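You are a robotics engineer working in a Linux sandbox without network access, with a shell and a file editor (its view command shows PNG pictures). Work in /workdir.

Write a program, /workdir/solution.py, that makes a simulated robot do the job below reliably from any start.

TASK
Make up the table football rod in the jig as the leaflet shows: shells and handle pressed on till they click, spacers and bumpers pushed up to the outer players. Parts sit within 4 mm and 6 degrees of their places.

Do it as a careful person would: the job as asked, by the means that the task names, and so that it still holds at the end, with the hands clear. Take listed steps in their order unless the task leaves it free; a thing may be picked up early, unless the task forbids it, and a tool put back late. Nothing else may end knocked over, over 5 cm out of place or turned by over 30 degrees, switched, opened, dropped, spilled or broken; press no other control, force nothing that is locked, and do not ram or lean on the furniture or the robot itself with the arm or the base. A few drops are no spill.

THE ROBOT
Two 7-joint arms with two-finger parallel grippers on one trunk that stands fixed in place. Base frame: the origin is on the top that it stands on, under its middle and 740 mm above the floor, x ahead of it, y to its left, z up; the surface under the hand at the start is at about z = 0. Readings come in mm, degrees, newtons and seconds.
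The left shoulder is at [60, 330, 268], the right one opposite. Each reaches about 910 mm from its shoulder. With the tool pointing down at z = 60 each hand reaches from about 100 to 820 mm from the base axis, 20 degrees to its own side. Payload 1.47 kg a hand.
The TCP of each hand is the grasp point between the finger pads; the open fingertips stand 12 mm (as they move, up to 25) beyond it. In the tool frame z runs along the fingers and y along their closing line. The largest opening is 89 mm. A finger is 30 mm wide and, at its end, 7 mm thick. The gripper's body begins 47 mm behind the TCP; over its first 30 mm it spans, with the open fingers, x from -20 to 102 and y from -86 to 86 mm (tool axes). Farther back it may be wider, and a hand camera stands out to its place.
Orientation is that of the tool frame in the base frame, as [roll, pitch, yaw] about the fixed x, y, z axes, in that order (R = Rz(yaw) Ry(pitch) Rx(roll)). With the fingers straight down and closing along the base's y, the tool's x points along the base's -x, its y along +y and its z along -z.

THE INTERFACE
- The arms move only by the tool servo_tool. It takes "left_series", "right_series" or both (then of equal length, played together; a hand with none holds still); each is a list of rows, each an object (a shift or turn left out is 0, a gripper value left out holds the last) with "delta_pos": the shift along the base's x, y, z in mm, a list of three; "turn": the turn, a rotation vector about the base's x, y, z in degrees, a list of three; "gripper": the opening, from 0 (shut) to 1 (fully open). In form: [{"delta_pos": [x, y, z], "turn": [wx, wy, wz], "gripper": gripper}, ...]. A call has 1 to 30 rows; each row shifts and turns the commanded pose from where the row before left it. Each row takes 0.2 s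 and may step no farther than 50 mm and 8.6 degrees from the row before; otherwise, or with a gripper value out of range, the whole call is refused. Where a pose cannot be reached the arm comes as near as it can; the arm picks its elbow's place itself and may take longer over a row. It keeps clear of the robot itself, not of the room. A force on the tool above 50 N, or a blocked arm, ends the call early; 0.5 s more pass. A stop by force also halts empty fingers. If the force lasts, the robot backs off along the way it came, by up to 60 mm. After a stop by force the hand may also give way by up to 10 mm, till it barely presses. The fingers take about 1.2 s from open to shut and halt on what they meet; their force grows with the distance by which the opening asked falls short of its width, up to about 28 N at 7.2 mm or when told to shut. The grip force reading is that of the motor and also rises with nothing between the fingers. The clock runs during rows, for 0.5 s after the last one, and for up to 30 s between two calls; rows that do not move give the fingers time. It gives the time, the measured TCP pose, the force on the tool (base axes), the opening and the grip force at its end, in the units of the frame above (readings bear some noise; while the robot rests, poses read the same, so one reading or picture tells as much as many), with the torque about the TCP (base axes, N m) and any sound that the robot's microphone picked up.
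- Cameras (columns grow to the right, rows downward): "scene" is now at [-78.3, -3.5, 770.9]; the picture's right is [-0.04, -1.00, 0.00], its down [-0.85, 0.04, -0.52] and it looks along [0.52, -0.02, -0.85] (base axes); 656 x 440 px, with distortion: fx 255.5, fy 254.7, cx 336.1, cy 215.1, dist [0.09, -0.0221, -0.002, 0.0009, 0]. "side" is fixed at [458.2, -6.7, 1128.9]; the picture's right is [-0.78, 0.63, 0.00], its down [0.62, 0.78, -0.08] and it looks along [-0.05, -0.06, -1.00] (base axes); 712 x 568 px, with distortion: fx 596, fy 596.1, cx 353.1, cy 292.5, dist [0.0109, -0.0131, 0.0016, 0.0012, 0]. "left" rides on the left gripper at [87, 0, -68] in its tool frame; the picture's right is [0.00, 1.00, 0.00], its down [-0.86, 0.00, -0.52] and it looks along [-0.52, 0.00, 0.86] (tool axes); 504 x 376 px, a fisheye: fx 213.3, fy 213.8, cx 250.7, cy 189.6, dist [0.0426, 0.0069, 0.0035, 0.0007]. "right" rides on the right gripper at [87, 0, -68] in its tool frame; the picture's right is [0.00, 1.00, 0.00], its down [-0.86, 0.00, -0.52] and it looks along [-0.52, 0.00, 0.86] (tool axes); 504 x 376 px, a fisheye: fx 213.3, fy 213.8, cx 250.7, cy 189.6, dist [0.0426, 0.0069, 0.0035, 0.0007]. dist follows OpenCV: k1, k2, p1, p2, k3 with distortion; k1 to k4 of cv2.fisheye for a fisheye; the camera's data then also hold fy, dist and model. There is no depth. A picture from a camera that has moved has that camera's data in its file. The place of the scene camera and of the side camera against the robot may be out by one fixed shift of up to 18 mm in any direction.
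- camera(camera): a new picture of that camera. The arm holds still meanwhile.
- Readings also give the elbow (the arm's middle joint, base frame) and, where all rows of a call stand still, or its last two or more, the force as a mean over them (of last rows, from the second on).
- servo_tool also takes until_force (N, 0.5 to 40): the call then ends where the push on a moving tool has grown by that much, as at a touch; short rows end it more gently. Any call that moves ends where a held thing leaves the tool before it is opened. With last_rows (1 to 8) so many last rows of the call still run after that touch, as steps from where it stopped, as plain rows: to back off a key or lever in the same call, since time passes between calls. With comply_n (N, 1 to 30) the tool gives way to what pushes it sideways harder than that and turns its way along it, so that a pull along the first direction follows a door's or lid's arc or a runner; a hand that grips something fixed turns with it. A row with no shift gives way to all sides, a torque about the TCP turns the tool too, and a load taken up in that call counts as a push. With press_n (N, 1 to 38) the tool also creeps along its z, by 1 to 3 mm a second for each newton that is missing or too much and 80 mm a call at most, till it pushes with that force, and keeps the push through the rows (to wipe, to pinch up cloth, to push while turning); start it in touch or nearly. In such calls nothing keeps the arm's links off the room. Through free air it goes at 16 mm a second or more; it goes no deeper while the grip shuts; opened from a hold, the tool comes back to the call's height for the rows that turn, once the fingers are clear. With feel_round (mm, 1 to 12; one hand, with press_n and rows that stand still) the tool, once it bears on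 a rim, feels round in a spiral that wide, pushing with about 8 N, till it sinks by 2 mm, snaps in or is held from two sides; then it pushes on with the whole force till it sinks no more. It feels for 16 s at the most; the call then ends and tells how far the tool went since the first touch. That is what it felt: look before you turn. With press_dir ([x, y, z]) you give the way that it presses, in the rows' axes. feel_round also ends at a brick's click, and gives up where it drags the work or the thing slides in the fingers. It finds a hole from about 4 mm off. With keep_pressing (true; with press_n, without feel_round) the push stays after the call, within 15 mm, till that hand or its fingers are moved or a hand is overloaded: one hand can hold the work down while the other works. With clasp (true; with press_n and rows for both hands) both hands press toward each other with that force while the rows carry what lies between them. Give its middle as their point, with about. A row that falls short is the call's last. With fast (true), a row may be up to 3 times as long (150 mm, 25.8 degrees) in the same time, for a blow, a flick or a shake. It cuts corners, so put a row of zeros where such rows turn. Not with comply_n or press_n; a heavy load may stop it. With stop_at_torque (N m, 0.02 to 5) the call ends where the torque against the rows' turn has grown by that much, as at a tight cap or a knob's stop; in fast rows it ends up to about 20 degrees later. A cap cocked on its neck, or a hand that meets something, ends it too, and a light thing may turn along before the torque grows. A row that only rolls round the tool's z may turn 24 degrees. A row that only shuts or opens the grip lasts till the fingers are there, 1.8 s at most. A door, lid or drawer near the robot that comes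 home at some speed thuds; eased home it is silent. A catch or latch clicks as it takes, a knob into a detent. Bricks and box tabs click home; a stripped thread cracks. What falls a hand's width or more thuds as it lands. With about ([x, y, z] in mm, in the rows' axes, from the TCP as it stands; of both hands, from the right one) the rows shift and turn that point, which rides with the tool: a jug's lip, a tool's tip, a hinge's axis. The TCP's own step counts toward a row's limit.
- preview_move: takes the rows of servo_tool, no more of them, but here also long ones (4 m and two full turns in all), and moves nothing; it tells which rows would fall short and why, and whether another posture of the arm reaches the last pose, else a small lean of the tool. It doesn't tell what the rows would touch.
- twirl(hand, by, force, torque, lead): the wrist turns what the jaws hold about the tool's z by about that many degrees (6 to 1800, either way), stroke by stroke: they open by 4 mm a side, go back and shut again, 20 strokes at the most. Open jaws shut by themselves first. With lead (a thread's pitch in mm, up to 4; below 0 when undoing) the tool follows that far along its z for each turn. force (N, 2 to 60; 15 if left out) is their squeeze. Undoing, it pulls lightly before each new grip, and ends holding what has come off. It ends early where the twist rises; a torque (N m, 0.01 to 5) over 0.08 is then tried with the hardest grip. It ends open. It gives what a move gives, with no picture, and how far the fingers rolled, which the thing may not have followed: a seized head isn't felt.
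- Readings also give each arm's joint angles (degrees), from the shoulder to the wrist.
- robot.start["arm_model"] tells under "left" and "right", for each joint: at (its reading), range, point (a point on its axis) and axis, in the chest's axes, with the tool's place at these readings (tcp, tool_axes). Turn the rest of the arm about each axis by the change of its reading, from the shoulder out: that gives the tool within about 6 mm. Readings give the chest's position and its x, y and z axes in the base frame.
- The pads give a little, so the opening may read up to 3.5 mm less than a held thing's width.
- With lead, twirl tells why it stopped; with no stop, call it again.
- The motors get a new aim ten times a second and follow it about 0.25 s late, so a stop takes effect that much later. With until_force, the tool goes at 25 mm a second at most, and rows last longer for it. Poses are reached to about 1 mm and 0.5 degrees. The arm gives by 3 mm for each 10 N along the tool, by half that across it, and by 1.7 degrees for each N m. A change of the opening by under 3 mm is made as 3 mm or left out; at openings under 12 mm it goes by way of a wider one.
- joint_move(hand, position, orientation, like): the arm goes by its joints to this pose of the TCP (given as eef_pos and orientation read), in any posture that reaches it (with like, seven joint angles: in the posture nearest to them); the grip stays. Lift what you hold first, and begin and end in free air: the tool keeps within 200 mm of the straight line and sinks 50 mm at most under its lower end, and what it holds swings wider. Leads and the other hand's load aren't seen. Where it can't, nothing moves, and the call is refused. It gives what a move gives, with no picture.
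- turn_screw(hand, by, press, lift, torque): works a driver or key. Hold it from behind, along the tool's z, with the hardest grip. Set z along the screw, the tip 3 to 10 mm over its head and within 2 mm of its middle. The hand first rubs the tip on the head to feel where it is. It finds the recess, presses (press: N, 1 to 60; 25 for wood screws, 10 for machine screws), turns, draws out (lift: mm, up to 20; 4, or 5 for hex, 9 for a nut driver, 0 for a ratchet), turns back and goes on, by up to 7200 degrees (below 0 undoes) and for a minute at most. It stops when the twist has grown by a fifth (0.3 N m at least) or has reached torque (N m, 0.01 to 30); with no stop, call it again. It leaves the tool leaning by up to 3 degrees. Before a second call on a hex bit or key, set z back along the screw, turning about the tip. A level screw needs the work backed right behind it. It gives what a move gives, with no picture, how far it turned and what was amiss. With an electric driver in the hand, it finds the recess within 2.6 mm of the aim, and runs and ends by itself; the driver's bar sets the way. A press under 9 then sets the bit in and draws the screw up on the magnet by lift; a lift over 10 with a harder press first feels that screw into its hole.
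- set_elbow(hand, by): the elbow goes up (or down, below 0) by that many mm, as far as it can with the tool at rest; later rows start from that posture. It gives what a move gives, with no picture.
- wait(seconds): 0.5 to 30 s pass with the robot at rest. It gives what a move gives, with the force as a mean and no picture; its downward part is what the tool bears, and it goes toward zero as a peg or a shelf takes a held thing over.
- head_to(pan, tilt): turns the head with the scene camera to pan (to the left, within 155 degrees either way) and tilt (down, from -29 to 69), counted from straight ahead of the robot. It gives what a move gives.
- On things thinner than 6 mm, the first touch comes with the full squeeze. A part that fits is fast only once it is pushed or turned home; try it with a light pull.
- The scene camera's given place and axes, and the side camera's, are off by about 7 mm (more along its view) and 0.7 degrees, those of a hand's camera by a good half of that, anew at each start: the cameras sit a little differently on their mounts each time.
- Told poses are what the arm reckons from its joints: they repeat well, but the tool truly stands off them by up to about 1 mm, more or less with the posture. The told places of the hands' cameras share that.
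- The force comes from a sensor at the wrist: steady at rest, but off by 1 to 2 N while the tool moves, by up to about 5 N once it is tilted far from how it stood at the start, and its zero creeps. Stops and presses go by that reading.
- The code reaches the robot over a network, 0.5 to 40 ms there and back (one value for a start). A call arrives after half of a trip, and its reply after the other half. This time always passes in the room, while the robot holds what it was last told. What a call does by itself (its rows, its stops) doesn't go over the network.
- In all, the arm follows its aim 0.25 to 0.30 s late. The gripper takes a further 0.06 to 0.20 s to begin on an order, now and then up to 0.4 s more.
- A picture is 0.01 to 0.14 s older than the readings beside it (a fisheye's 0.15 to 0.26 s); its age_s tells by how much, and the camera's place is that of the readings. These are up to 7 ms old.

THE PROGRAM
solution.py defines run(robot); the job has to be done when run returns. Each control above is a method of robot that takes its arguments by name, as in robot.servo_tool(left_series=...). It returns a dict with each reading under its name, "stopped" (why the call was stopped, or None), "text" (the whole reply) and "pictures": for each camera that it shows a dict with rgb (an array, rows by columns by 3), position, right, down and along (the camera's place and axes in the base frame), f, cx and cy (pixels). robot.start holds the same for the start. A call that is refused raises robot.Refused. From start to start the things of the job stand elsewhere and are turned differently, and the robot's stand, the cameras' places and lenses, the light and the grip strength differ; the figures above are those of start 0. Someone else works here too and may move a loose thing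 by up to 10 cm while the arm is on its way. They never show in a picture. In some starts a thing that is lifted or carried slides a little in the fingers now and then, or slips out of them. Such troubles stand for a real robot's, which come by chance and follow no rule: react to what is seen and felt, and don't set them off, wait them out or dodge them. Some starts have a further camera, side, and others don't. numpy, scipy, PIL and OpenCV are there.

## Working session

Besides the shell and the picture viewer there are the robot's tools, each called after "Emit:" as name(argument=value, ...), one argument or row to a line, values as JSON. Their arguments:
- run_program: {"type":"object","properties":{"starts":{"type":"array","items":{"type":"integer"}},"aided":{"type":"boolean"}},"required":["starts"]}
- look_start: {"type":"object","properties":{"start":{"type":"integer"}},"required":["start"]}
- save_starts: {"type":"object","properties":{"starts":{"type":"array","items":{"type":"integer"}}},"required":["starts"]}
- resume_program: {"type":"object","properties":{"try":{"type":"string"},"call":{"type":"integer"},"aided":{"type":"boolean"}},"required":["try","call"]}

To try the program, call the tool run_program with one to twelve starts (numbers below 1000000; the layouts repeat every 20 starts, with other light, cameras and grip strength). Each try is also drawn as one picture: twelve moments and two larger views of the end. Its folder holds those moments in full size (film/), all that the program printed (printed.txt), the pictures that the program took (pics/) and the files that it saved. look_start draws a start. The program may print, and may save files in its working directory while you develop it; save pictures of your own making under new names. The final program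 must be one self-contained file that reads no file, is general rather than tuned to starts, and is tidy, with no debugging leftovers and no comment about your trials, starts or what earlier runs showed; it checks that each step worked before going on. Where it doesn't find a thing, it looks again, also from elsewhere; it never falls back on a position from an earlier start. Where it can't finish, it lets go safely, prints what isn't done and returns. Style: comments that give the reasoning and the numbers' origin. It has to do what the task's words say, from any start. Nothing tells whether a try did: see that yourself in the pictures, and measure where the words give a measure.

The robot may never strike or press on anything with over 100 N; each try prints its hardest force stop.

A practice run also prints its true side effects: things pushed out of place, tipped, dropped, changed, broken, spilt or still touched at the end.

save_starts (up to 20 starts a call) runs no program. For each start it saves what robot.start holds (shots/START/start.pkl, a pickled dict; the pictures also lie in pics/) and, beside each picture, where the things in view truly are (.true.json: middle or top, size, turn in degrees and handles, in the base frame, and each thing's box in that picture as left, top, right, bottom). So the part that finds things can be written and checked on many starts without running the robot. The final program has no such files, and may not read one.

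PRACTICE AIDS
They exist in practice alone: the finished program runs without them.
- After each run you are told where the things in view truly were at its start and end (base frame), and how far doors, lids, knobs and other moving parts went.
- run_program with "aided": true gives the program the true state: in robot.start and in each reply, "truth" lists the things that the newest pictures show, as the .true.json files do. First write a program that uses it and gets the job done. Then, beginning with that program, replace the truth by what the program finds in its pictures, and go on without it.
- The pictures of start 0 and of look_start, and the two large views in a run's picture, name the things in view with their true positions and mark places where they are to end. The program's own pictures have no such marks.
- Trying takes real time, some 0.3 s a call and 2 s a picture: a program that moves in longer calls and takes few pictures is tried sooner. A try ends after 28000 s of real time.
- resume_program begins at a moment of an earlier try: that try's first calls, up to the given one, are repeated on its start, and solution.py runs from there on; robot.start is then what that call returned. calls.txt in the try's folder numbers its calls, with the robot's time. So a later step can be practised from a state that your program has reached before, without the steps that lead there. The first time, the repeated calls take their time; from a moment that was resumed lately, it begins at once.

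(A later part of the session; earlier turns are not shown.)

```bash
cd /workdir; cat src/a_head.py src/b_shapes.py
```

```text
"""Make up the table football rod in its jig.

The leaflet's order: three back shells into the nests (heads away from the robot), the rod into
their grooves (collars astride the middle player, long end to the right), three front shells
pressed on, two spacers, two bumpers, the handle.

Everything is found with the two hand cameras, whose mounts are first calibrated on the jig's
screws. Lengths are in mm, angles in degrees, forces in N; a pose is a 4 x 4 matrix.
"""
from collections import namedtuple
from copy import copy
from functools import cached_property, lru_cache, partial
from itertools import islice, product
from typing import NamedTuple

import cv2
import numpy as np
from scipy.ndimage import gaussian_filter
from scipy.optimize import linear_sum_assignment
from scipy.spatial.transform import Rotation

X, Y, Z = np.eye(3)
norm, inv = np.linalg.norm, np.linalg.inv


class Trouble(Exception):
    """A step went otherwise than planned; it may be tried again after a new look."""


# ------------------------------------------------------------------------------------ poses

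def shift(v):
    pose = np.eye(4)
    pose[:3, 3] = v
    return pose


def turn(v):
    pose = np.eye(4)
    pose[:3, :3] = cv2.Rodrigues(np.radians(np.asarray(v, float)))[0]
    return pose


def nudged(pose, by):
    """A pose after a shift and a turn, six numbers, in its own axes."""
    return pose @ shift(by[:3]) @ turn(by[3:])


def place(pose):
    return pose[:3, 3]


def carry(pose, points):
    """Points given in the pose's own frame, in the frame around it."""
    return np.asarray(points, float) @ pose[:3, :3].T + pose[:3, 3]


def turn_between(a, b):
    """The rotation vector, in base axes, that takes pose a to pose b."""
    return Rotation.from_matrix(b[:3, :3] @ a[:3, :3].T).as_rotvec(degrees=True)


def near(a, b, mm, degrees):
    return norm(place(a) - place(b)) <= mm and norm(turn_between(a, b)) <= degrees


def unit(v):
    return v / (norm(v, axis=-1, keepdims=True) + 1e-12)


def bearing(v):
    return np.degrees(np.arctan2(v[1], v[0]))


def angle(a, b):
    return np.degrees(np.arccos(np.clip(unit(a) @ unit(b), -1, 1)))


def wrap(a):
    return (a + 180) % 360 - 180


def flat(x, y, z, yaw):
    return shift([x, y, z]) @ turn(yaw * Z)


def tool_pose(at, twist, pitch=0):
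    """Fingers down at a point, the camera's side toward the bearing `twist`.

    A positive pitch swings the fingertips toward the camera's side.
    """
    return shift(at) @ turn(twist * Z) @ turn(180 * X) @ turn(pitch * Y)


# ----------------------------------------------------------------------------------- shapes
# The parts' dimensions are measured in rectified close-up pictures and by the jaws' opening.

COLOURS = ["green", "blue", "red", "tan", "brown", "brass", "white", "black"]

Solid = namedtuple("Solid", "colour middle half axis")      # a box, or a cylinder about axis


def span(extent):
    """An extent is (from, to), or one number that stands for as much to either side."""
    return (-extent, extent) if np.isscalar(extent) else extent


def box(colour, x, y, z):
    ends = np.array([span(x), span(y), span(z)], float)
    return Solid(colour, ends.mean(1), abs(ends[:, 1] - ends[:, 0]) / 2, None)


def drum(colour, middle, axis, diameter, length):
    half = np.full(3, diameter / 2)
    half[axis] = length / 2
    return Solid(colour, np.array(middle, float), half, axis)


def lattice(extents, pitch, most=99):
    steps = [np.linspace(a, b, min(most, int(np.ceil(abs(b - a) / pitch)) + 1)) for a, b in extents]
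    return np.stack(np.meshgrid(*steps, indexing="ij"), -1).reshape(-1, len(extents))


def skin(solids, pitch):
    """Points spread over the solids' surfaces."""
    clouds = []
    for solid in solids:
        points = lattice([span(h) for h in solid.half], pitch)
        points = points[(abs(points) > solid.half - 1e-6).any(1)]
        if solid.axis is not None:
            across = np.arange(3) != solid.axis
            over = np.maximum(1, norm(points[:, across], axis=1) / solid.half[across][0])
            points[:, across] /= over[:, None]
        clouds.append(points + solid.middle)
    return np.vstack(clouds)


def distance(solids, points):
    """How far each point is from the nearest solid; below zero inside it."""
    least = np.full(len(points), np.inf)
    for solid in solids:
        off = abs(points - solid.middle)
        out = off - solid.half
        if solid.axis is not None:
            across = np.arange(3) != solid.axis
            out = np.c_[out[:, solid.axis], norm(off[:, across], axis=1) - solid.half[across][0]]
        least = np.minimum(least, norm(np.maximum(out, 0), axis=1) + np.minimum(out.max(1), 0))
    return least


def cast(solids, eye, rays):
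    """For each ray, the index of the first solid that it meets (-1 for none) and how far."""
    depths = []
    rays = np.where(abs(rays) < 1e-9, 1e-9, rays)
    for solid in solids:
        start = eye - solid.middle
        a, b = (-solid.half - start) / rays, (solid.half - start) / rays
        enter, leave = np.minimum(a, b).max(-1), np.maximum(a, b).min(-1)
        if solid.axis is not None:
            across = np.arange(3) != solid.axis
            s, r = start[across], rays[..., across]
            square = (r * r).sum(-1)
            nearest = -(r @ s) / square
            chord = nearest ** 2 - (s @ s - solid.half[across][0] ** 2) / square
            chord = np.sqrt(np.maximum(chord, 0))
            enter, leave = np.maximum(enter, nearest - chord), np.minimum(leave, nearest + chord)
        depths.append(np.where((enter < leave) & (enter > 0), enter, np.inf))
    depth = np.min(depths, 0)
    return np.where(np.isfinite(depth), np.argmin(depths, 0), -1), depth


def outline(solid, eye):
    """Points, about 2 mm apart, on a solid's edges and silhouette, and the lines' directions."""
    axes, lines, points, directions = np.eye(3), [], [], []
    if solid.axis is None:
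        for i, s, t in product(range(3), (-1, 1), (-1, 1)):
            lines.append((i, (s * axes[i - 1] + t * axes[i - 2]) * solid.half))
    else:
        i, radius = solid.axis, solid.half[solid.axis - 1]
        to_eye = (eye - solid.middle) * (1 - axes[i])
        cosine = min(1, radius / (norm(to_eye) + 1e-9))
        aside = np.cross(axes[i], unit(to_eye)) * np.sqrt(1 - cosine ** 2)
        a = np.linspace(0, 2 * np.pi, int(np.pi * radius), endpoint=False)[:, None]
        spokes = np.cos(a) * axes[i - 1] + np.sin(a) * axes[i - 2]
        for s in (-1, 1):
            lines.append((i, radius * (cosine * unit(to_eye) + s * aside)))
            points.append(radius * spokes + s * solid.half[i] * axes[i])
            directions.append(np.cross(axes[i], spokes))
    for i, offset in lines:
        along = lattice([span(max(0, solid.half[i] - 1.5))], 2, 20)     # corners are rounded
        points.append(offset + along * axes[i])
        directions.append(np.tile(axes[i], (len(along), 1)))
    return np.vstack(points) + solid.middle, np.vstack(directions)


def patch(colour, x, y, z, mirrored=False, pitch=5):
    """A level rectangle where a colour is to be seen or, with 'no ' before its name, not."""
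    points = lattice([span(x), span(y), (z, z)], pitch, 6)
    return colour, np.vstack([points, points * [1, -1, 1]]) if mirrored else points


class Model:
    """A kind of thing: its solids, and the patches of colour by which it is found."""

    def __init__(self, name, solids, patches=()):
        self.name, self.solids = name, solids
        corners = [s.middle + side * s.half for s in solids for side in (-1, 1)]
        self.half = np.ptp(corners, axis=0) / 2
        self.middle = np.min(corners, axis=0) + self.half
        self.paint = np.array([COLOURS.index(s.colour) if s.colour else -1 for s in solids])
        if patches:
            self.probes = np.vstack([points for _, points in patches])
            counts = [len(points) for _, points in patches]
            self.colour = np.repeat([COLOURS.index(c.split()[-1]) for c, _ in patches], counts)
            self.absent = np.repeat([c.startswith("no ") for c, _ in patches], counts)
            self.weight = np.repeat(1 / np.array(counts), counts) / len(counts)

    @cached_property
    def skin(self):
        return skin(self.solids, 6)

    @cached_property
    def facets(self):
        """Points of the coloured outer surface, with their normals and colours."""
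        points = skin([s for s in self.solids if s.colour], 2 + self.half[0] ** 0.25)
        points = points[distance(self.solids, points) > -0.1]
        slopes = np.transpose([distance(self.solids, points + e) - distance(self.solids, points - e)
                               for e in np.eye(3) / 2])
        outer = norm(slopes, axis=1) > 0.4          # not where two solids abut
        owner = np.argmin([distance([s], points) for s in self.solids], 0)
        return points[outer], unit(slopes[outer]), self.paint[owner[outer]]


Thing = namedtuple("Thing", "model pose")

# A shell's x runs from foot to head; z = 0 is its underside as it goes into the jig.
SHELL_THICK = 14
SHELL_BODY = [box("black", (-56.2, -44), 11.7, (0, 13.7)), box("white", (-23, -2.8), 12.9, (0, 13.6))]
SHELL_LOOK = [
    patch("blue", (0, 12), 12, 14), patch("blue", (28, 31), 12, 14),
    patch("white", (-20, -6), 9, 14), patch("blue", (-39, -27), 5, 12),
    patch("tan", (39, 52), 6, 14), patch("black", (-54, -47), 8, 14),
    patch("no blue", (-40, 30), (22, 22), 7, True)]
BACK = Model("back shell", SHELL_BODY + [
    box("blue", (-44, -23), 8, (4, 13.7)), box("blue", (-2.8, 8), 15.7, (0, 13.6)),
    box("blue", (8, 22), 15.7, (0, 7.5)), box("blue", (22, 33), 15.7, (0, 14)),
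    drum("tan", [45.5, 0, 7.3], 2, 23, 12.5),
    drum("white", [45.5, 0, 16], 2, 5.4, 4), drum("white", [-13, 0, 16.3], 2, 5.4, 4.6)], SHELL_LOOK)
FRONT = Model("front shell", SHELL_BODY + [
    box("blue", (-44, -23), 7.8, (0, 10)), box("blue", (-2.8, 33), 15.7, (0, 13.6)),
    drum("tan", [45.7, 0, 6], 2, 23, 10.8), drum("tan", [45.6, 0, 12.7], 2, 18, 2.6),
    box("white", (16.5, 24.2), 13.8, (13.6, 14.4))], SHELL_LOOK)

# The rod's x runs toward its short end, from midway between the collars.
ROD_SHORT, ROD_LONG = 235, 300
ROD = Model("rod", [
    drum(None, [(ROD_SHORT - ROD_LONG) / 2, 0, 0], 0, 14, ROD_SHORT + ROD_LONG),
    drum("brass", [-21.6, 0, 0], 0, 21.2, 6.4), drum("brass", [21.6, 0, 0], 0, 21.2, 6.4)], [
    patch("brass", (-23, -21), 7, 6), patch("brass", (21, 23), 7, 6),
    patch("no brass", (-12, 12), 5, 4),
    patch("no brass", (-23, 23), (15, 15), 0, True),
    patch("white", (35, 225), 2, 4), patch("white", (-290, -35), 2, 4),
    patch("no green", (130, 228), 3, 0), patch("no green", (-293, -195), 3, 0),
    patch("green", (180, 240), (13, 13), 0, True), patch("green", (-305, -200), (13, 13), 0, True)])


def sleeve(name, colour, *sections):
    """A part that goes on the rod, as (from, to, diameter) along x, the way it is pushed on."""
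    h, r = sections[-1][1], max(d for _, _, d in sections) / 2
    return Model(name, [drum(colour, (a + b) / 2 * X, 0, d, b - a) for a, b, d in sections], [
        patch(colour, h - 2.5, (0.6 * r, 0.75 * r), 0.6 * r),
        patch(colour, h - 2.5, (-0.75 * r, -0.6 * r), 0.6 * r),
        patch(colour, h - 2.5, 0.3 * r, r), patch("no " + colour, h, (r + 3, r + 5), 0, True),
        patch("no " + colour, (h + 4.5, h + 7.5), (8, r - 2), 0.5 * r, True),
        patch("no " + colour, (-h - 7.5, -h - 4.5), (8, r - 2), 0.5 * r, True)])


SPACER = sleeve("spacer", "white", (-5.5, 5.5, 25))
BUMPER = sleeve("bumper", "black", (-12.2, 12.2, 29.2))
HANDLE = sleeve("handle", "red", (-47.1, -42, 26), (-42, 2.3, 33.4), (2.3, 47.1, 31.2))
LENGTH = {SPACER: 12, BUMPER: 26, HANDLE: 95}       # with the rounded edges, which pictures miss
SHELLS, RINGS, SLEEVES = (BACK, FRONT), (SPACER, BUMPER), (SPACER, BUMPER, HANDLE)


def akin(model):
    return SHELLS if model in SHELLS else (model,)


# These look nearly the same when turned over, but for one spot: the pin on the head is greyer
# than what is round it, the stripe lighter, the bore darker. The weights on the log ratios of red,
# green and blue make each spot read about 2.5.
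Mark = namedtuple("Mark", "at facing weights turned_over")
SHELL_OVER = shift(SHELL_THICK * Z) @ turn(180 * X)
MARKS = {BACK: Mark([45.5, 0, 17], Z, [-5, 0, 5], SHELL_OVER),
         FRONT: Mark([20.4, 0, 14], Z, [2, 0, 0], SHELL_OVER),
         HANDLE: Mark([47, 0, 0], X, [-2.5, 0, 0], turn(180 * Z))}

# The jig's x points away from the robot, from the middle of the middle nest.
NESTS = (-150, 0, 150)
NEST_FLOOR, NEST_WALL = 24, 32
ROD_SEAT = flat(15, 0, NEST_FLOOR + SHELL_THICK, 90)
PLAYER_SIDE = 150 + 16                  # the outer players' outer faces
SCREWS = np.array([[x, y, 13.2] for x in (-55, 55) for y in (-75, 75)])
JIG = Model("jig", [box(None, 70, 175, (0, 12))] + [
    box(None, 66, (n - 20.5, n + 20.5), (12, NEST_FLOOR)) for n in NESTS] + [
    box(None, (end * x, end * 66), (n + a, n + b), (12, NEST_WALL)) for n in NESTS for end in (-1, 1)
    for x, a, b in ((36, -20.5, -12.5), (58, -12.5, 12.5), (36, 12.5, 20.5))], [
    patch("tan", 62, (30, 120), 12, True, 25), patch("brown", 60, 15, 26, False, 15),
    patch("brown", 60, (135, 165), 26, True, 15), patch("green", 60, (182, 186), 10, True, 25),
    patch("no tan", (78, 80), 160, 12), patch("green", (-80, -78), 160, 12)])

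# The things that are only to be kept clear of have their length along y, like the jig.
GROOVE_FLOOR, ROD_ON_REST = 10, 30
BATTEN = Model("batten", [box(None, 22, 190, (0, 12))], [
    patch("brown", (13, 19), (55, 185), 12, True), patch("brown", (-19, -13), (55, 185), 12, True),
    patch("green", (27, 27), (20, 185), 8, True), patch("green", (-27, -27), (20, 185), 8, True),
    patch("green", 16, (196, 200), 8, True), patch("no white", 3, (60, 90), 12, True)])
REST = Model("rod rest", [box(None, 20, 150, (0, 11)), box(None, 20, (128, 150), (0, 31)),
                          box(None, 20, (-150, -128), (0, 31))], [
    patch("brown", (13, 17), (20, 146), 10, True), patch("brown", (-17, -13), (20, 146), 10, True),
    patch("green", (25, 25), (20, 146), 6, True), patch("green", (-25, -25), (20, 146), 6, True),
    patch("green", 17, (158, 175), 10, True)])
# The leaflet is an A3 sheet that leans back by 28 degrees from its foot, which is at x = 0.
LEAFLET_RISE = np.tan(np.radians(62))
LEAFLET = Model("leaflet", [
    box(None, (z / LEAFLET_RISE, 193), 210, (z, z + 12)) for z in range(0, 264, 12)], [
    patch("white", (3, 3), (20, 200), 3 * LEAFLET_RISE, True),
    patch("no white", (-8, -4), (20, 200), 0, True),
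    patch("white", (25, 25), (20, 200), 25 * LEAFLET_RISE, True),
    patch("white", (12, 12), (195, 205), 12 * LEAFLET_RISE, True),
    patch("green", (12, 12), (217, 227), 12 * LEAFLET_RISE, True)])

# The jig is screwed down, so the top's edges, and the walls behind two of them, are in its frame.
TOP = [box(None, (-325, 522), (-672, 595), 1000)]
WALLS = Model("walls", [box(None, (522, 700), 850, (0, 900)), box(None, 700, (-850, -672), (0, 900))])

# The robot's own feet: the camera pole with its plate, and the two arms' columns with the room
# that preview_move insists on round them.
STAND = Model("stand", [
    drum(None, [60, y, height / 2], 2, diameter, height) for y in (-330, 330)
    for diameter, height in ((170, 90), (148, 320))] + [
    drum(None, [0, 0, 40], 2, 92, 80), box(None, (-40, 68), 27, (80, 104)),
    box(None, 20, 20, (0, 700))])
```

```bash
cd /workdir; cat src/c_vision.py
```

```text
# ------------------------------------------------------------------------------------- hand

FULLY_OPEN = 89
FINGER_HALF = 15
# The hand camera in the tool frame, as its pictures' data give it.
CAMERA = shift([86.6, 0, -67.9]) @ turn([-24.39, -24.39, 87.55])


def tip_length(opening):
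    """How far the fingertips stand beyond the TCP (measured by touching the table)."""
    return np.interp(opening, [0, 16, 32, 45, 60, 89], [24.5, 25.2, 25, 23.5, 21, 12.5])


def fingers(opening):
    """The fingers in the tool frame: 7 mm thick over the last 10 mm, 14 mm above."""
    gap, tip = opening / 2, tip_length(opening)
    return [box(None, FINGER_HALF + wider, (s * gap, s * (gap + thick)), (tip - a, tip - b))
            for s in (-1, 1) for wider, thick, a, b in ((0, 7, 0, 10), (1, 14, 10, 45))]


def palm(opening):
    """The knuckles and the palm in the tool frame."""
    gap, tip = opening / 2, tip_length(opening)
    return [box(None, 22, 56, (-80, -46)), box(None, 36, 54, (-175, -80))] + [
        box(None, 12, (s * gap, s * (gap + out)), (tip - a, tip - b))
        for s in (-1, 1) for out, a, b in ((26, 45, 58), (52 - opening / 9, 58, 90))]


HAND_FITTINGS = [box(None, (76, 110), 16, (-100, -62)), box(None, (36, 76), 8, (-125, -88)),
                 box(None, (-60, -30), 18, (-122, -78))]        # camera, its bracket, plug


# ----------------------------------------------------------------------------------- seeing

def ramp(value, zero, one):
    return np.clip((value - zero) / (one - zero), 0, 1)


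def sample(image, uv):
    uv = uv.astype(np.float32)
    return cv2.remap(image, uv[..., 0], uv[..., 1], cv2.INTER_LINEAR)


class View:
    """A hand camera's picture: its geometry, and how much each pixel is of each colour."""

    def __init__(self, picture, tool, opening, mount):
        self.tool, self.opening = tool, opening
        self.focal = np.array([picture["f"], picture["fy"]])
        self.centre = np.array([picture["cx"], picture["cy"]])
        self.lens = np.r_[np.array(picture["dist"])[::-1], 1]
        self.read_colours(picture["rgb"].astype(np.float32) + 4)
        self.set_mount(mount)
        self.mask_hand()

    def read_colours(self, rgb):
        """The green top is the reference for both the colour cast and the local brightness."""
        r, g, b = cv2.GaussianBlur(rgb, (0, 0), 1).transpose(2, 0, 1)
        top = (g * g > 1.3 * r * b) & (g > 0.98 * r) & (g > b) & (g > 25)
        seen = np.median(rgb[top], 0) if top.sum() > 500 else np.array([84, 102, 74])
        self.rgb = rgb * np.float32([0.82, 1, 0.72] / seen)
        self.tone = np.sqrt(cv2.GaussianBlur(self.rgb, (0, 0), 0.6))
        hue, sat, value = cv2.cvtColor(self.tone ** 2, cv2.COLOR_RGB2HSV).transpose(2, 0, 1)

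        def spread(image):
            return cv2.blur(cv2.blur(image.astype(np.float32), (101, 101)), (101, 101)) + 0.02

        def about(middle, width):
            return ramp(abs(wrap(hue - middle)), width + 6, width)

        value = value * spread(top) / spread(top * value)
        warm = about(26, 22)
        self.colours = np.stack([
            about(99, 28) * ramp(sat, 0.1, 0.17),
            about(222, 22) * ramp(sat, 0.3, 0.45),
            about(0, 9) * ramp(sat, 0.42, 0.55),
            warm * ramp(sat, 0.2, 0.3) * ramp(value, 0.9, 1.3),
            warm * ramp(sat, 0.12, 0.2) * ramp(value, 1.5, 1.15),
            about(40, 8) * ramp(sat, 0.42, 0.6),
            ramp(sat, 0.24, 0.15) * ramp(value, 0.6, 1.1),
            ramp(sat, 0.5, 0.3) * ramp(value, 0.55, 0.3)], -1)

    @cached_property
    def shaded(self):
        """The colours as they count on a part's sides, too, where tan looks brown."""
        shaded = self.colours.copy()
        shaded[..., COLOURS.index("tan")] += 0.4 * shaded[..., COLOURS.index("brown")]
        return shaded

    def set_mount(self, mount):
        """The mount's error is a shift and a turn in the camera's own axes."""
        self.camera = self.tool @ CAMERA @ shift(mount[:3]) @ turn(mount[3:])
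        self.eye = place(self.camera)

    def mask_hand(self):
        """Mark the pixels that show neither the hand itself nor the rim round the fisheye."""
        rows, columns = self.rgb.shape[:2]
        uv = np.stack(np.meshgrid(np.arange(0.5, columns, 2), np.arange(0.5, rows, 2)), -1)
        hit, _ = cast(fingers(self.opening) + palm(self.opening),
                      carry(inv(self.tool), self.eye), self.rays(uv) @ self.tool[:3, :3])
        clear = (hit < 0) & (norm(uv - self.centre, axis=-1) < 0.49 * columns)
        self.clear = cv2.resize(clear.astype(np.float32), (columns, rows))
        self.clear[[0, -1]] = self.clear[:, [0, -1]] = 0
        self.well_clear = cv2.erode(self.clear, np.ones((9, 9)))

    def project(self, points):
        q = (points - self.eye) @ self.camera[:3, :3]
        aside = np.hypot(q[..., 0], q[..., 1]) + 1e-9
        theta = np.arctan2(aside, q[..., 2])
        scale = theta * np.polyval(self.lens, theta ** 2) / aside
        return q[..., :2] * scale[..., None] * self.focal + self.centre

    def pixels(self, points):
        limit = np.array(self.clear.shape[::-1]) - 1
        return np.moveaxis(np.clip(np.rint(self.project(points)), 0, limit).astype(int), -1, 0)

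    def rays(self, uv):
        m = (uv - self.centre) / self.focal
        theta = bent = norm(m, axis=-1, keepdims=True) + 1e-9
        for _ in range(8):
            theta = bent / np.polyval(self.lens, theta ** 2)
        return np.concatenate([m / bent * np.sin(theta), np.cos(theta)], -1) @ self.camera[:3, :3].T


def colours_at(views, points):
    """How much each point is of each colour. Steep views count most: less hides from them."""
    total = np.full(points.shape[:-1] + (len(COLOURS),), 0.3e-6, np.float32)
    weights = np.full(points.shape[:-1], 1e-6, np.float32)
    for view in views:
        u, v = view.pixels(points)
        weight = view.well_clear[v, u] * unit(view.eye - points)[..., 2].astype(np.float32) ** 12
        total += weight[..., None] * view.colours[v, u]
        weights += weight
    return total / weights[..., None]


def likeness(model, views, poses):
    """For each pose, the share (0 to 1) of the model's patches that look as they should."""
    seen = colours_at(views, np.array([carry(pose, model.probes) for pose in poses]))
    seen = seen[:, np.arange(len(model.probes)), model.colour]
    return np.where(model.absent, 1 - seen, seen) @ model.weight


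def coverage(model, views, poses):
    """For each pose, the model's area in the views that has its colour, and its whole area."""
    points, normals, paint = model.facets
    poses = np.array(poses)
    axes = poses[:, :3, :3].transpose(0, 2, 1)
    points, normals = points @ axes + poses[:, None, :3, 3], normals @ axes
    right = whole = 1e-6
    for view in views:
        u, v = view.pixels(points)
        area = np.maximum(0, (normals * unit(view.eye - points)).sum(-1)) * view.clear[v, u]
        right, whole = right + (area * view.shaded[v, u, paint]).sum(1), whole + area.sum(1)
    return right, whole


def gain(model, views, poses):
    """How well each pose explains the views; unlike likeness, for a thing that is any way up."""
    right, whole = coverage(model, views, poses)
    return right - 0.4 * whole


def presence(thing, views):
    """The share of a thing's coloured surface that the views bear out; 1 if it is out of sight."""
    right, whole = coverage(thing.model, views, [thing.pose])
    return right[0] / whole[0]


def polish(score, pose, scatter, rounds=8):
    """The best pose nearby and its score, by narrowing a cloud of poses onto its best members."""
    noise = np.random.default_rng(0).normal(size=(rounds, 64, 6))
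    mean, scatter = np.zeros(6), np.array(scatter, float)
    for draws in noise:
        trials = mean + scatter * draws
        best = trials[np.argsort(-score([nudged(pose, t) for t in trials]))[:12]]
        mean, scatter = best.mean(0), 0.4 * scatter + 0.6 * best.std(0)
    return nudged(pose, mean), score([nudged(pose, mean)])[0]


def shell_kind(pose, views):
    """A front shell has a white stripe where a back shell has its groove."""
    _, stripe = patch("white", (20, 22), 10, SHELL_THICK)
    white = colours_at(views, carry(pose, stripe))[:, COLOURS.index("white")]
    return FRONT if white.mean() > 0.3 else BACK


class Survey:
    """Pictures of the whole top, searched for a model by sliding its patches over a plan view."""

    CELL = 2.5
    AREA = ((-40, 760), (-860, 860))        # what the arms can reach, and a rim

    def __init__(self, views):
        self.views, self.plans = views, {}
        axes = [np.arange(a, b, self.CELL) for a, b in self.AREA]
        self.ground = np.stack(np.meshgrid(*axes, [0], indexing="ij"), -1)[:, :, 0]

    def distance(self, solids, pose):
        """How far each cell is from solids, at the height of their origin."""
        points = carry(inv(pose), self.ground + (pose[2, 3] + 1) * Z)
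        return distance(solids, points.reshape(-1, 3)).reshape(points.shape[:2])

    def find(self, model, z, yaws, most, where=True):
        """Up to so many poses, their origins at height z in given cells, and their likeness."""
        level = 14 if z + model.probes[:, 2].mean() < 20 else 30
        if level not in self.plans:
            self.plans[level] = np.moveaxis(colours_at(self.views, self.ground + level * Z), -1, 0)
        rim = int(norm(model.probes[:, :2], axis=1).max() / self.CELL) + 1
        plan = np.pad(self.plans[level], ((0, 0), (rim, rim), (rim, rim)), constant_values=0.3)
        rows, columns = self.ground.shape[:2]
        weights = np.float32(np.where(model.absent, -model.weight, model.weight))
        best, best_yaw = np.full((rows, columns), -1.0), np.zeros((rows, columns))
        for yaw in yaws:
            cells = np.rint(carry(turn(yaw * Z), model.probes) / self.CELL).astype(int) + rim
            score = np.zeros((rows, columns), np.float32)
            for (i, j, _), colour, weight in zip(cells, model.colour, weights):
                score += weight * plan[colour, i:i + rows, j:j + columns]
            best_yaw[score > best] = yaw
            best = np.maximum(best, score)
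        best, found = np.where(where, best, -1), []
        while len(found) < most + 2 and best.max() > 0:
            cell = np.unravel_index(best.argmax(), best.shape)
            pose = shift(self.ground[cell] + z * Z) @ turn(best_yaw[cell] * Z)
            found.append(polish(partial(likeness, model, self.views), pose,
                                [3, 3, 0, 0, 0, (yaws[1] - yaws[0]) / 2]))
            best[self.distance(model.solids, pose) < 12] = -1
        return sorted(found, key=lambda hit: -hit[1])[:most]


def find_edges(model, pose, view, reach):
    """Match the model's visible colour borders to the picture, within `reach` pixels.

    Returns the model's points, the pixels found, the borders' normals and a weight for each.
    """
    eye = carry(inv(pose), view.eye)
    colour = np.r_[model.paint, -1]
    lines = [outline(solid, eye) for solid in model.solids]
    owner = np.repeat(np.arange(len(lines)), [len(points) for points, _ in lines])
    points, directions = (np.vstack(column) for column in zip(*lines))
    uv = view.project(carry(pose, points))
    normal = unit(view.project(carry(pose, points + 0.3 * directions)) - uv)[:, ::-1] * [1, -1]
    (behind, depth_behind), (ahead, depth_ahead) = (
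        cast(model.solids, eye, view.rays(uv + s * normal) @ pose[:3, :3]) for s in (-0.4, 0.4))
    swap = ahead == owner
    normal[swap] *= -1
    keep = ((swap | (behind == owner)) & (colour[behind] != colour[ahead]) & (colour[owner] >= 0)
            & (abs(np.where(swap, depth_ahead, depth_behind) - norm(points - eye, axis=1)) < 6))
    for s in (-2.5, 2.5):
        keep &= sample(view.clear, (uv + s * normal)[None])[0] > 0.9
    points, uv, normal, own = points[keep], uv[keep], normal[keep], colour[owner[keep]]
    if not len(points):
        return points, uv, normal, np.zeros(0)

    # The border is the steepest step that has the solid's colour inside it and another outside.
    offsets = np.arange(-reach - 2, reach + 2.1, 0.25)
    across = uv[:, None] + offsets[:, None] * normal[:, None]
    tone, share = sample(view.tone, across), np.zeros(across.shape[:2])
    for c in set(own):
        share[own == c] = sample(np.ascontiguousarray(view.colours[..., c]), across[own == c])
    step = norm(tone[:, 11:-5] - tone[:, 5:-11], axis=-1)
    fitting = share[:, :-16] * (1 - share[:, 16:])
    offsets = offsets[8:-8]
    at = (step * (0.1 + ramp(fitting, 0, 0.4)) * (1 - 0.4 * (offsets / reach) ** 2)).argmax(1)
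    each = np.arange(len(points))
    weight = ramp(fitting[each, at], 0.05, 0.3) * ramp(step[each, at], 0.03, 0.1)
    return points, uv + offsets[at, None] * normal, normal, weight * (abs(offsets[at]) < reach)


def refine(misses, x, trust):
    """Gauss-Newton steps that shrink the misses. Each number in x is expected within 1 of 0."""
    for _ in range(5):
        miss, steps = misses(x), np.eye(len(x))
        slope = np.array([misses(x + 0.01 * e) - miss for e in steps]) / 0.01
        weighted = slope * trust(miss)
        x = x - np.linalg.solve(weighted @ slope.T + steps, weighted @ miss + x)
    return x


def fit(model, pose, views, doubt, reaches=(8, 5, 3, 3)):
    """Fit a model's edges. `doubt` is how far each shift and turn, in its own axes, may be off.

    Returns the pose and the share of the edges that were then found where they belong.
    """
    def misses(x):
        at = nudged(pose, x * doubt)
        return np.concatenate([((view.project(carry(at, points)) - uv) * normal).sum(1)
                               for view, (points, uv, normal, _) in zip(views, edges)])

    x = np.zeros(6)
    for reach in reaches:
        edges = [find_edges(model, nudged(pose, x * doubt), view, reach) for view in views]
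        weight = np.concatenate([e[3] for e in edges])
        if weight.sum() < 6:
            return pose, 0.0
        x = refine(misses, x, lambda miss: weight / (1 + (4 * miss / reach) ** 2))
    return nudged(pose, x * doubt), np.mean((weight > 0.3) & (abs(misses(x)) < 1.6))


def heart(model, about, views, known):
    """The point near `about`, outside the known things, where all views show the model's colour."""
    steps = np.arange(-84, 85, 3)
    grid = np.stack(np.meshgrid(about[0] + steps, about[1] + steps, np.arange(2, 70, 3.0)), -1)
    points, shares = grid.reshape(-1, 3), []
    for view in views:
        u, v = view.pixels(points)
        shares.append(np.where(view.well_clear[v, u], view.colours[v, u, model.colour[0]], 0.6))
    share = np.prod(shares, 0) * (np.max(shares, 0) > 0.6)
    for other, pose in known:
        live = np.flatnonzero(share)
        share[live] *= distance(other.solids, carry(inv(pose), points[live])) > 4
    return points[gaussian_filter(share.reshape(grid.shape[:3]), 2.5, mode="constant").argmax()]


def marked(mark, pose, views):
    """Above zero if the views that face a mark's place show the mark, below zero if they don't."""
    ring = [carry(turn(a * mark.facing), 9.5 * Y) for a in range(0, 360, 30)]
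    points, evidence = carry(pose, mark.at + np.vstack([0 * Y, ring])), 0
    for view in views:
        u, v = view.pixels(points)
        light = np.log(sample(view.rgb, view.project(points)[None])[0] + 0.01) @ mark.weights
        facing = unit(view.eye - points[0]) @ pose[:3, :3] @ mark.facing * view.clear[v, u].min()
        evidence += max(0, facing - 0.1) * (ramp(light[0] - np.median(light), 0, 2) - 0.5)
    return evidence


def make_out(model, guess, views, known):
    """The part, any way up, that lies near a guess among known things; None if none fits.

    A shell comes out as the other kind if it shows that kind's mark.
    """
    starts, score = [guess], partial(gain, model, views)
    if model is not ROD:
        ways_up = [turn(roll * X) @ shift([-15, 0, -7]) for roll in range(0, 360, 90)]
        ways_up = ways_up if model in SHELLS else [np.eye(4), turn(90 * Y)]
        at = heart(model, place(guess), views, known)
        for way_up in ways_up:
            poses = [flat(*at, yaw) @ way_up for yaw in range(0, 360, 10)]
            starts.append(poses[score(poses).argmax()])
    scatter = np.array([1, 1, 1, 3 * (model in SHELLS), *[15 / model.half[0] ** 0.5] * 2])

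    def reading(kind, pose):
        pose, share = fit(kind, pose, views, 2 * scatter, (10, 6, 4, 3, 3))
        evidence = 3 * marked(MARKS[kind], pose, views) if kind in MARKS else 0
        return share + evidence + 0.3 * (kind is model), share, Thing(kind, pose)

    found = []
    for pose in starts:
        for size in (6, 2.5):
            pose, _ = polish(score, pose, size * scatter)
        twins = [pose, pose @ MARKS[model].turned_over] if model in MARKS else [pose]
        _, share, part = max((reading(kind, twin) for kind in akin(model) for twin in twins),
                             key=lambda hit: hit[0])
        body = carry(part.pose, model.facets[0])
        sunk = np.mean(np.min([distance(m.solids, carry(inv(p), body)) for m, p in known]
                              + [body[:, 2]], 0) < -1.5)
        if share > 0.45 and presence(part, views) > 0.5 and sunk < 0.1:
            found.append((share * score([part.pose])[0], part))
    return max(found, key=lambda hit: hit[0])[1] if found else None


def find_screw(view, at, reach):
    """The pixel of the screw head, a grey 8 mm disc on the orange board, near a point; or None."""
    cell, half = 0.25, 6.5
    steps = np.arange(-reach - half, reach + half + cell / 2, cell)
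    grid = np.stack(np.meshgrid(steps, steps, [0], indexing="ij"), -1)[:, :, 0]
    uv = view.project(at + grid)
    rgb, clear = sample(view.rgb, uv), sample(view.clear, uv)
    n, middle = int(half / cell), len(steps) // 2
    disc = norm(grid[middle - n:middle + n + 1, middle - n:middle + n + 1], axis=-1) < 4
    grey = np.clip((rgb[..., 2] + 0.04) / (rgb[..., 0] + 0.04), 0, 0.9)
    match = cv2.matchTemplate(grey, cv2.GaussianBlur(np.float32(disc), (0, 0), 2),
                              cv2.TM_CCOEFF_NORMED)
    match[cv2.erode(clear, np.ones((2 * n + 1, 2 * n + 1)))[n:-n, n:-n] < 0.9] = 0
    i, j = np.unravel_index(match.argmax(), match.shape)
    return uv[i + n, j + n] if match[i, j] > 0.78 else None


def calibrate(views, jig):
    """The camera's mount and the jig's pose that make all views agree on the jig's screws."""
    doubt = np.array([4, 4, 5, 0.5, 0.5, 0.5, 20, 20, 0, 5])    # the mount's; the jig's x, y, z, yaw

    def screws(x):
        for view in views:
            view.set_mount((x * doubt)[:6])
        return carry(jig @ flat(*(x * doubt)[6:]), SCREWS)

    def misses(x):
        at = screws(x)
        return np.concatenate([(view.project(at[i]) - uv) / noise for view, i, uv, noise in seen])

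    x = np.zeros(10)
    for reach in (18, 4):
        # A screw's pixel is good to about 0.25, the hand's place to about 0.3 mm.
        seen = [(view, i, find_screw(view, screw, reach),
                 np.hypot(0.25, 0.3 * view.focal[0] / norm(view.eye - screw)))
                for i, screw in enumerate(screws(x)) for view in views]
        seen = [s for s in seen if s[2] is not None]
        if len(seen) < 12:
            raise Trouble("too few of the jig's screws are to be seen")
        for scale in (30, 8, 2):
            x = refine(misses, x, lambda miss: 1 / (1 + (miss / scale) ** 2))
    if np.median(abs(misses(x))) > 1.5:
        raise Trouble("the views of the jig's screws do not agree")
    return (x * doubt)[:6], jig @ flat(*(x * doubt)[6:])
```

```bash
cd /workdir; cat src/d_arm.py; cat dev/dbg.py dev/drop.py dev/fk.py dev/ed.py lg.sh
```

```text
# ------------------------------------------------------------------------------------- arms

UPPER_ARM, FOREARM = 297.7, 351.2       # these five from the joints' points in arm_model
FOREARM_CRANK = 12.75                   # the forearm's axis against the line elbow to wrist
WRIST_BACK, WRIST_ASIDE = 246.8, 76     # the wrist joint, from the TCP


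def lean_and_twist(pose):
    """Split a tool pose into a twist about the vertical and, after it, a lean."""
    lean = unit(np.cross(-Z, pose[:3, 2])) * angle(-Z, pose[:3, 2])
    return lean, bearing((turn(-lean) @ pose)[:3, 0])


Posture = namedtuple("Posture", "elbow wrist stretch bend roll")


class Arm:
    """One arm: its readings, the pose last commanded (aim), and ways to move it."""

    def __init__(self, robot, name):
        self.robot, self.name = robot, name
        self.side = 1 if name == "left" else -1
        self.shoulder = np.array([60, 330 * self.side, 268.0])
        self.mount = np.zeros(6)
        self.jig = None             # where the jig is by this arm's own reckoning
        self.load = None            # what the jaws hold, with its pose in the tool frame
        self.snaps = 0              # how many have been heard while this arm moved
        self.source = None          # where the load can be put back
        self.asked = FULLY_OPEN     # the opening last asked for
        self.stance = None          # the pose that the hand is making for or working at
        self.shunned = []           # stances at which something went wrong
        self.note(robot.wait(seconds=0.5))
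        self.aim = self.pose

    def note(self, reply):
        self.reply = reply
        self.pose = shift(reply[self.name + "_eef_pos"])
        self.pose[:3, :3] = Rotation.from_euler(
            "xyz", reply[self.name + "_orientation"], degrees=True).as_matrix()
        self.force = np.array(reply[self.name + "_force"])
        self.opening = reply[self.name + "_opening"]
        self.joints = reply[self.name + "_joint angles"]
        self.snaps += any(line.startswith("heard") and ("snap" in line or "click" in line)
                          for line in reply["text"].splitlines())

    def call(self, control, **arguments):
        try:
            return getattr(self.robot, control)(**arguments)
        except self.robot.Refused as refusal:
            raise Trouble(f"{control} was refused: {refusal}") from refusal

    def posture(self, pose):
        """The elbow-up posture for a tool pose; the wrist's place is found by iteration."""
        along = pose[:3, 2]
        flange = place(pose) - WRIST_BACK * along
        forearm = unit((flange - self.shoulder) * [1, 1, 0])
        for _ in range(6):
            ahead = unit(forearm - (forearm @ along) * along)
            wrist = flange - WRIST_ASIDE * ahead
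            span = wrist - self.shoulder
            stretch, out = norm(span), unit(span * [1, 1, 0])
            cosine = (stretch ** 2 + FOREARM ** 2 - UPPER_ARM ** 2) / (2 * stretch * FOREARM)
            slope = np.arcsin(span[2] / stretch) - np.arccos(np.clip(cosine, -1, 1))
            axis = slope - np.radians(FOREARM_CRANK)
            forearm = unit(forearm + 2 * (out * np.cos(axis) + Z * np.sin(axis)))
        elbow = wrist - FOREARM * (out * np.cos(slope) + Z * np.sin(slope))
        roll = bearing([pose[:3, 0] @ ahead, pose[:3, 1] @ ahead])
        return Posture(elbow, wrist, stretch, angle(forearm, along), roll)

    def strain(self, pose):
        """0 for an easy pose, more toward the ends of the joints, inf where it is out of reach."""
        p = self.posture(pose)
        # The robot stops a hand that comes within 150 to 180 mm of the other shoulder.
        hand = np.vstack([carry(pose, np.outer([60, 150, WRIST_BACK], -Z)), p.wrist])
        apart = norm(hand - self.shoulder * [1, -1, 1], axis=1).min()
        if not (105 < p.stretch < 632 and 10 < p.bend < 150 and abs(p.roll) < 168 and apart > 150):
            return np.inf
        folded = 100 * (p.stretch < 135)    # the elbow is at its end; only swinging it aside helps
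        return folded + max(0, 190 - apart) + max(0, 20 - p.bend) + (
            max(0, 160 - p.stretch) + max(0, p.stretch - 590) + max(0, abs(p.roll) - 150)) / 2

    def play(self, rows, **options):
        """Run rows. Returns whether the touch asked for by until_force ended them."""
        for first in range(0, len(rows), 30):
            batch = rows[first:first + 30]
            self.note(self.call("servo_tool", **{self.name + "_series": batch}, **options))
            for row in batch:
                at = place(self.aim) + row.get("delta_pos", 0)
                self.aim = turn(row.get("turn", [0, 0, 0])) @ self.aim
                self.aim[:3, 3] = at
            stopped, short = self.reply["stopped"], "as far as the arm can" in self.reply["text"]
            # After a stop or a row that fell short, the robot goes on from where the tool is.
            if stopped or short or (norm(self.force) < 5 and not near(self.aim, self.pose, 1.5, 0.8)):
                self.aim = self.pose
            if stopped and "as was asked" not in stopped:
                raise Trouble(stopped)
            if stopped or short:
                return bool(stopped)
        return False

    def rows_through(self, poses, step, degrees=8.5):
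        rows, last = [], self.aim
        for pose in poses:
            way, swing = place(pose) - place(last), turn_between(last, pose)
            n = int(max(1, np.ceil(norm(way) / step), np.ceil(norm(swing) / degrees)))
            rows += [{"delta_pos": (way / n).tolist(), "turn": (swing / n).tolist()}] * n
            last = pose
        return rows

    def arrive(self, goal):
        if not near(self.pose, goal, 4, 2):
            raise Trouble(f"the {self.name} hand fell short of its aim")

    def move(self, *poses, step=30):
        """Go through free air, straight from pose to pose."""
        self.play(self.rows_through(poses, step) + [{}])
        self.arrive(poses[-1])

    def feel(self, way, force, step=2):
        """Go along a vector till the push has grown by that force; returns whether it did.

        It has to be a single call, as each call counts the growth anew.
        """
        goal = shift(way) @ self.aim
        touched = self.play(self.rows_through([goal], max(step, norm(way) / 29)), until_force=force)
        if not touched:
            self.arrive(goal)
        return touched

    def press(self, direction):
        """From a touch, press harder step by step till a snap is heard. Fits take up to 35 N."""
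        snaps = self.snaps
        for force in (12, 18, 24, 31, 38, 38):
            self.play([{}] * 10, press_n=force, press_dir=direction.tolist(), keep_pressing=True)
            if self.snaps > snaps:
                break
        self.play([{"delta_pos": (-5 * direction).tolist()}] * 4 + [{}] * 2)
        self.aim = self.pose

    def route(self, goal, height, bow):
        """Poses to a goal: up to that TCP height, across with a bow to one side, and down.

        The tool twists the way round that keeps the last joint within its range.
        """
        def coordinates(pose, roll):
            out = place(pose) - self.shoulder
            lean, twist = lean_and_twist(pose)
            twist = bearing(out) + roll + wrap(twist - bearing(out) - roll)
            return np.r_[place(pose)[:2], max(pose[2, 3], height), twist, lean]

        start = coordinates(self.aim, self.side * self.joints[6])
        end = coordinates(goal, self.posture(goal).roll)
        change = end - start
        n = int(max(1, norm(change[:3]) / 35, norm(change[3:]) / 8)) + 1
        poses = []
        for share in np.linspace(0, 1, n + 1):
            c = start + share * change
            pose = (shift(c[:3] + np.sin(np.pi * share) * bow) @ turn(c[4:])
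                    @ tool_pose([0, 0, 0], c[3]))
            # Nearer than this to a shoulder, the elbow folds up or the other arm is in the way.
            flange = place(pose) - WRIST_BACK * pose[:3, 2]
            out = min(((flange - self.shoulder * [1, s, 1]) * [1, 1, 0] for s in (1, -1)), key=norm)
            detour = min(max(0, 225 - norm(out)), 30 * n * min(share, 1 - share))
            poses.append(shift(detour * unit(out)) @ pose)
        return poses + [goal]

    def reaches(self, poses):
        """Whether the robot says that it can follow these poses from where the tool is."""
        rows = self.rows_through(poses, np.inf, np.inf)
        return "short" not in self.call("preview_move", **{self.name + "_series": rows})["text"]

    def raise_elbow(self):
        """Return to the elbow-up posture that the planning assumes; the elbow drifts on the way.

        By the arm's model, turning the joints by 55 degrees at once dips the tool by 50 mm.
        The dip goes with the square of the turn, so steps of 15 degrees keep it under 5 mm.
        """
        p = self.posture(self.pose)
        for _ in range(8):
            if norm(self.reply[self.name + "_elbow"] - p.elbow) < 50 or p.stretch < 135:
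                return
            like = np.array(self.joints)
            like[[0, 2, 4, 5]] = -self.side * bearing(p.wrist - self.shoulder), 0, 0, p.bend
            change = like - self.joints
            like = self.joints + change * 15 / max(15, *abs(change))
            try:
                self.note(self.call("joint_move", hand=self.name, position=place(self.pose).tolist(),
                                    orientation=self.reply[self.name + "_orientation"],
                                    like=like.tolist()))
            except Trouble:
                self.note(self.call("set_elbow", hand=self.name, by=200))
            self.aim = self.pose

    def grip(self, opening):
        self.asked = min(opening, FULLY_OPEN)
        if abs(self.asked - self.opening) > 1:
            self.play([{"gripper": self.asked / FULLY_OPEN}, {}, {}])

    def grips_something(self):
        return self.opening > self.asked + 5

    def look(self):
        picture = self.call("camera", camera=self.name)["pictures"][self.name]
        return View(picture, self.pose, self.opening, self.mount)



# ---- practice only: logging
import pickle as _pk, time as _t, sys as _sys
np.set_printoptions(precision=1,suppress=True,linewidth=200)
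_n=[0]; _log=open('log.txt','w'); _calls=[0]; _clock=[0]; _truth=[[]]
def _p(*a): _print('c%d %.0fs'%(_calls[0],_clock[0]),*a,file=_log,flush=True)
def _d(a,b):
    r=inv(a)@b; return np.r_[place(r),Rotation.from_matrix(r[:3,:3]).as_rotvec(degrees=True)]
_KEY={BACK:'back',FRONT:'front',ROD:'steel',BATTEN:'batten',REST:'rest',LEAFLET:'leaf',SPACER:'spacer',BUMPER:'bumper',HANDLE:'handle'}
def _e(m,p):
    c=carry(p,{ROD:[-32.5,0,0],LEAFLET:[96.5,0,133],BACK:[0,0,9.5],FRONT:[0,0,7.2],BATTEN:[0,0,6],REST:[0,0,16]}.get(m,[0,0,0]))
    T=[x for x in _truth[0] if _KEY.get(m,'shell') in x['name']]
    if not T: return ''
    x=min(T,key=lambda x:norm(x['centre']-c)); a=wrap(2*(bearing(p[:3,0])-x['yaw']-(0 if m in SLEEVES else 90)))/2
    return 'err %s %.1f tilt %s'%(c-x['centre'],a,x['tilt'])
def _l(self):
    r=self.call('camera',camera=self.name)
    d=dict(pic=r['pictures'][self.name],pose=self.pose,opening=self.opening,mount=self.mount.copy(),truth=r.get('truth'),hand=self.name,joints=self.joints,clock=self.reply['clock'],jig=self.jig,load=self.load and (self.load.model.name,self.load.pose.copy()),call=_calls[0])
    _pk.dump(d,open('v_%03d.pkl'%_n[0],'wb')); _n[0]+=1
    v=View(d['pic'],self.pose,self.opening,self.mount); v.n=_n[0]-1
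    return v
Arm.look=_l
_fit=fit; _fits=[]
def fit(model,pose,views,doubt,*a,**k):
    r=_fit(model,pose,views,doubt,*a,**k); who=_sys._getframe(1).f_code.co_name
    if who=='reading': return r
    _p('   fit',who,model.name,[v.n for v in views],_d(pose,r[0]),'share %.2f pres %.2f'%(r[1],presence(Thing(model,r[0]),views)),_e(model,r[0]))
    _fits.append((who,model.name,pose,[v.n for v in views],r[0],r[1])); _pk.dump(_fits,open('fits.pkl','wb'))
    return r
_mo=make_out; _mos=[]
def make_out(model,guess,views,known):
    _mos.append((model.name,guess,[v.n for v in views],[(m.name,p) for m,p in known])); _pk.dump(_mos,open('studies.pkl','wb'))
    r=_mo(model,guess,views,known)
    _p('  STUDY',model.name,[v.n for v in views],place(guess),'->',*(['None',_e(model,guess)] if r is None else [r.model.name[:2],place(r.pose),'up',r.pose[2,:3].round(2),_e(*r)]))
    return r
_feel=Arm.feel
def _f(self,way,force,*a,**k):
    p=place(self.aim).copy(); r=_feel(self,way,force,*a,**k); who=_sys._getframe(1).f_code.co_name.replace('<genexpr>','thread')
    if r or who!='descend': _p('   feel',who,self.name[0],np.array(way),'->',r,'went',place(self.pose)-p,'at',place(self.pose),'F',self.force,'g',self.opening)
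    return r
Arm.feel=_f
_note=Arm.note; _jm=open('jm.txt','w')
def _no(self,reply):
    q=getattr(self,'joints',None); _note(self,reply)
    if _sys._getframe(1).f_code.co_name=='raise_elbow': _print(_calls[0],self.name,*q,*self.joints,round(norm(reply[self.name+'_elbow']-self.posture(self.pose).elbow)),file=_jm,flush=True)
Arm.note=_no
_sg=Bench.sightings
def _s(self,views):
    o=[]
    for t,s in _sg(self,views):
        o.append('%s%s/%.0f:%.2f'%(t.model.name[:2],place(t.pose)[:2].round(),bearing(t.pose[:3,0]),s)); yield t,s
    _p('  seen',*[m.name[:3] for m in self.fixtures],*o)
Bench.sightings=_s
_take=Job.take
def _tw(A): return 'tw %.0f/%.0f'%(lean_and_twist(A)[1],angle(A[:3,2],-Z))
def _tk(self,p,*a,**k):
    _p(' TAKE',p.arm.name,p.part.model.name,'cost %.0f'%p.cost,'w',p.hold.width,place(p.source),_tw(p.source@p.hold.tool),*([] if p.target is None else ['->',place(p.target),_tw(p.target@p.hold.tool)]))
    return _take(self,p,*a,**k)
Job.take=_tk
_push=Job.push
def _pu(self,step):
    try: _push(self,step)
    finally: _p(' PUSH',step.name,'short %.1f'%self.short[step],'snapped',step in self.snapped,_tw(self.lower_first()[0].pose),'seat-truth',_e(step.model,self.bench.jig@step.seat))
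Job.push=_pu
class _R:
    def __init__(s,r): s._r=r
    def __getattr__(s,n):
        f=getattr(s._r,n)
        if n in('start','Refused'): return f
        def g(**k):
            r=f(**k); _calls[0]+=1; _clock[0]=r.get('clock',_clock[0]); _truth[0]=r.get('truth') or _truth[0]
            x=[l[:230] for l in r['text'].split('\n') if not l.startswith(('clock','left_','right_','chest','head ','left joints','right joints','every row','stops so far')) and 'as was asked' not in l]
            if x and n!='camera': _p('      !',n,*x,*([k['press_n']] if 'press_n' in k else []))
            if r.get('stopped') and 'left the tool' in r['stopped']: _p('      openings',r['left_opening'],r['right_opening'])
            return r
        return g
_run=run; _print=print
def print(*a,**k):
    _print(*[str(x)[:70] for x in a],**k); _p('PRINT',*a)
def run(robot):
    t=_t.time()
    try: _run(_R(robot))
    except Exception as e:
        import traceback; _p(traceback.format_exc()); print('CRASH',e)
    _p('END real %.0f cpu %.0f'%(_t.time()-t,_t.process_time()))

# ---- practice only: let parts fall on purpose, to test the recovery
_rng=[None]; _todo=[]
_hover=Job.hover
def _hv(self,arm,tool,height=28):
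    if _rng[0] is None:
        _rng[0]=np.random.default_rng(int(abs(sum(arm.robot.start['left_eef_pos']))*10+arm.robot.start['pictures']['left']['f']*100))
        _todo.extend([SPACER,BUMPER,HANDLE]+[[BACK,FRONT,ROD][_rng[0].integers(3)]])
    if arm.load and arm.load.model in _todo and _sys._getframe(1).f_code.co_name=='bring' and _rng[0].random()<1/len(self.unplaced(arm.load.model)):
        _todo.remove(arm.load.model)
        rows=arm.rows_through(self.bench.route(arm,shift(height*Z)@tool),35)
        k=0 if _rng[0].random()<.3 else int(_rng[0].integers(len(rows)))
        rows=[dict(r) for r in rows[:k+3]] if k else [{},{},{}]
        rows[k]['gripper']=(arm.opening+9)/89
        _p('DROP',arm.load.model.name,'row',k)
        arm.note(arm.robot.servo_tool(**{arm.name+'_series':rows[-30:]})); arm.aim=arm.pose
        arm.play([{}]*3); arm.grip(0); arm.play([{}]*5)
        _p('  truth',[(np.array(x['centre']),x['yaw'],x['tilt']) for x in _truth[0] if _KEY[arm.load.model] in x['name']],'hand',place(arm.pose))
        raise Trouble('dropped on purpose')
    _hover(self,arm,tool,height)
Job.hover=_hv
def print(*a,**k): _p('PRINT',*a); (_print(*a) if not str(a[0]).startswith('Setback') else 0)
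from lib import *
AM=pickle.load(open('../shots/0/start.pkl','rb'))['arm_model']
def fk(hand,q,elbow=False):
    m=AM[hand]; T=np.eye(4)
    for i,(a,p,ax,v) in enumerate(zip(m['at'],m['point'],m['axis'],q)):
        if elbow and i==3: return carry(shift(268*Z)@T,p)
        T=T@shift(p)@turn(np.array(ax)*(v-a))@shift(-np.array(p))
    E=shift(m['tcp']); E[:3,:3]=np.array(m['tool_axes']).T
    return shift(268*Z)@T@E
def sub(f,a,b):
    f='/workdir/src/'+f; s=open(f).read(); assert s.count(a)==1,(f,a,s.count(a)); open(f,'w').write(s.replace(a,b))
def between(f,a,b,new):
    "replace from the start of a up to (not including) b; b None = to the end"
    f='/workdir/src/'+f; s=open(f).read(); assert s.count(a)==1,(f,a,s.count(a)); i=s.index(a); j=len(s) if b is None else s.index(b,i+1); open(f,'w').write(s[:i]+new+s[j:])
#!/bin/bash
# lg.sh run [width] -> filtered log (long tap series cut to 2)
sed -E 's/stops so far: [0-9]+, the hardest at [0-9]+ N ?//; s/; the commanded pose is now the measured one//' runs/$1/log.txt | grep -vE '! (servo_tool|joint_move|set_elbow|wait) *$' | sed -E 's/ +/ /g; s/\[ /[/g; s/ \]/]/g; s/-0\. /0 /g; s/([0-9])\.([] ])/\1\2/g; s/^(c[0-9]+) [0-9]+s/\1/; s/ shell//' | awk '/feel (lay|thread)/{n++; if(n>2){last=$0; next}} !/feel (lay|thread)/{if(n>2)print "  ..." n " " last; n=0} {print}' | cut -c1-${2:-150}
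```

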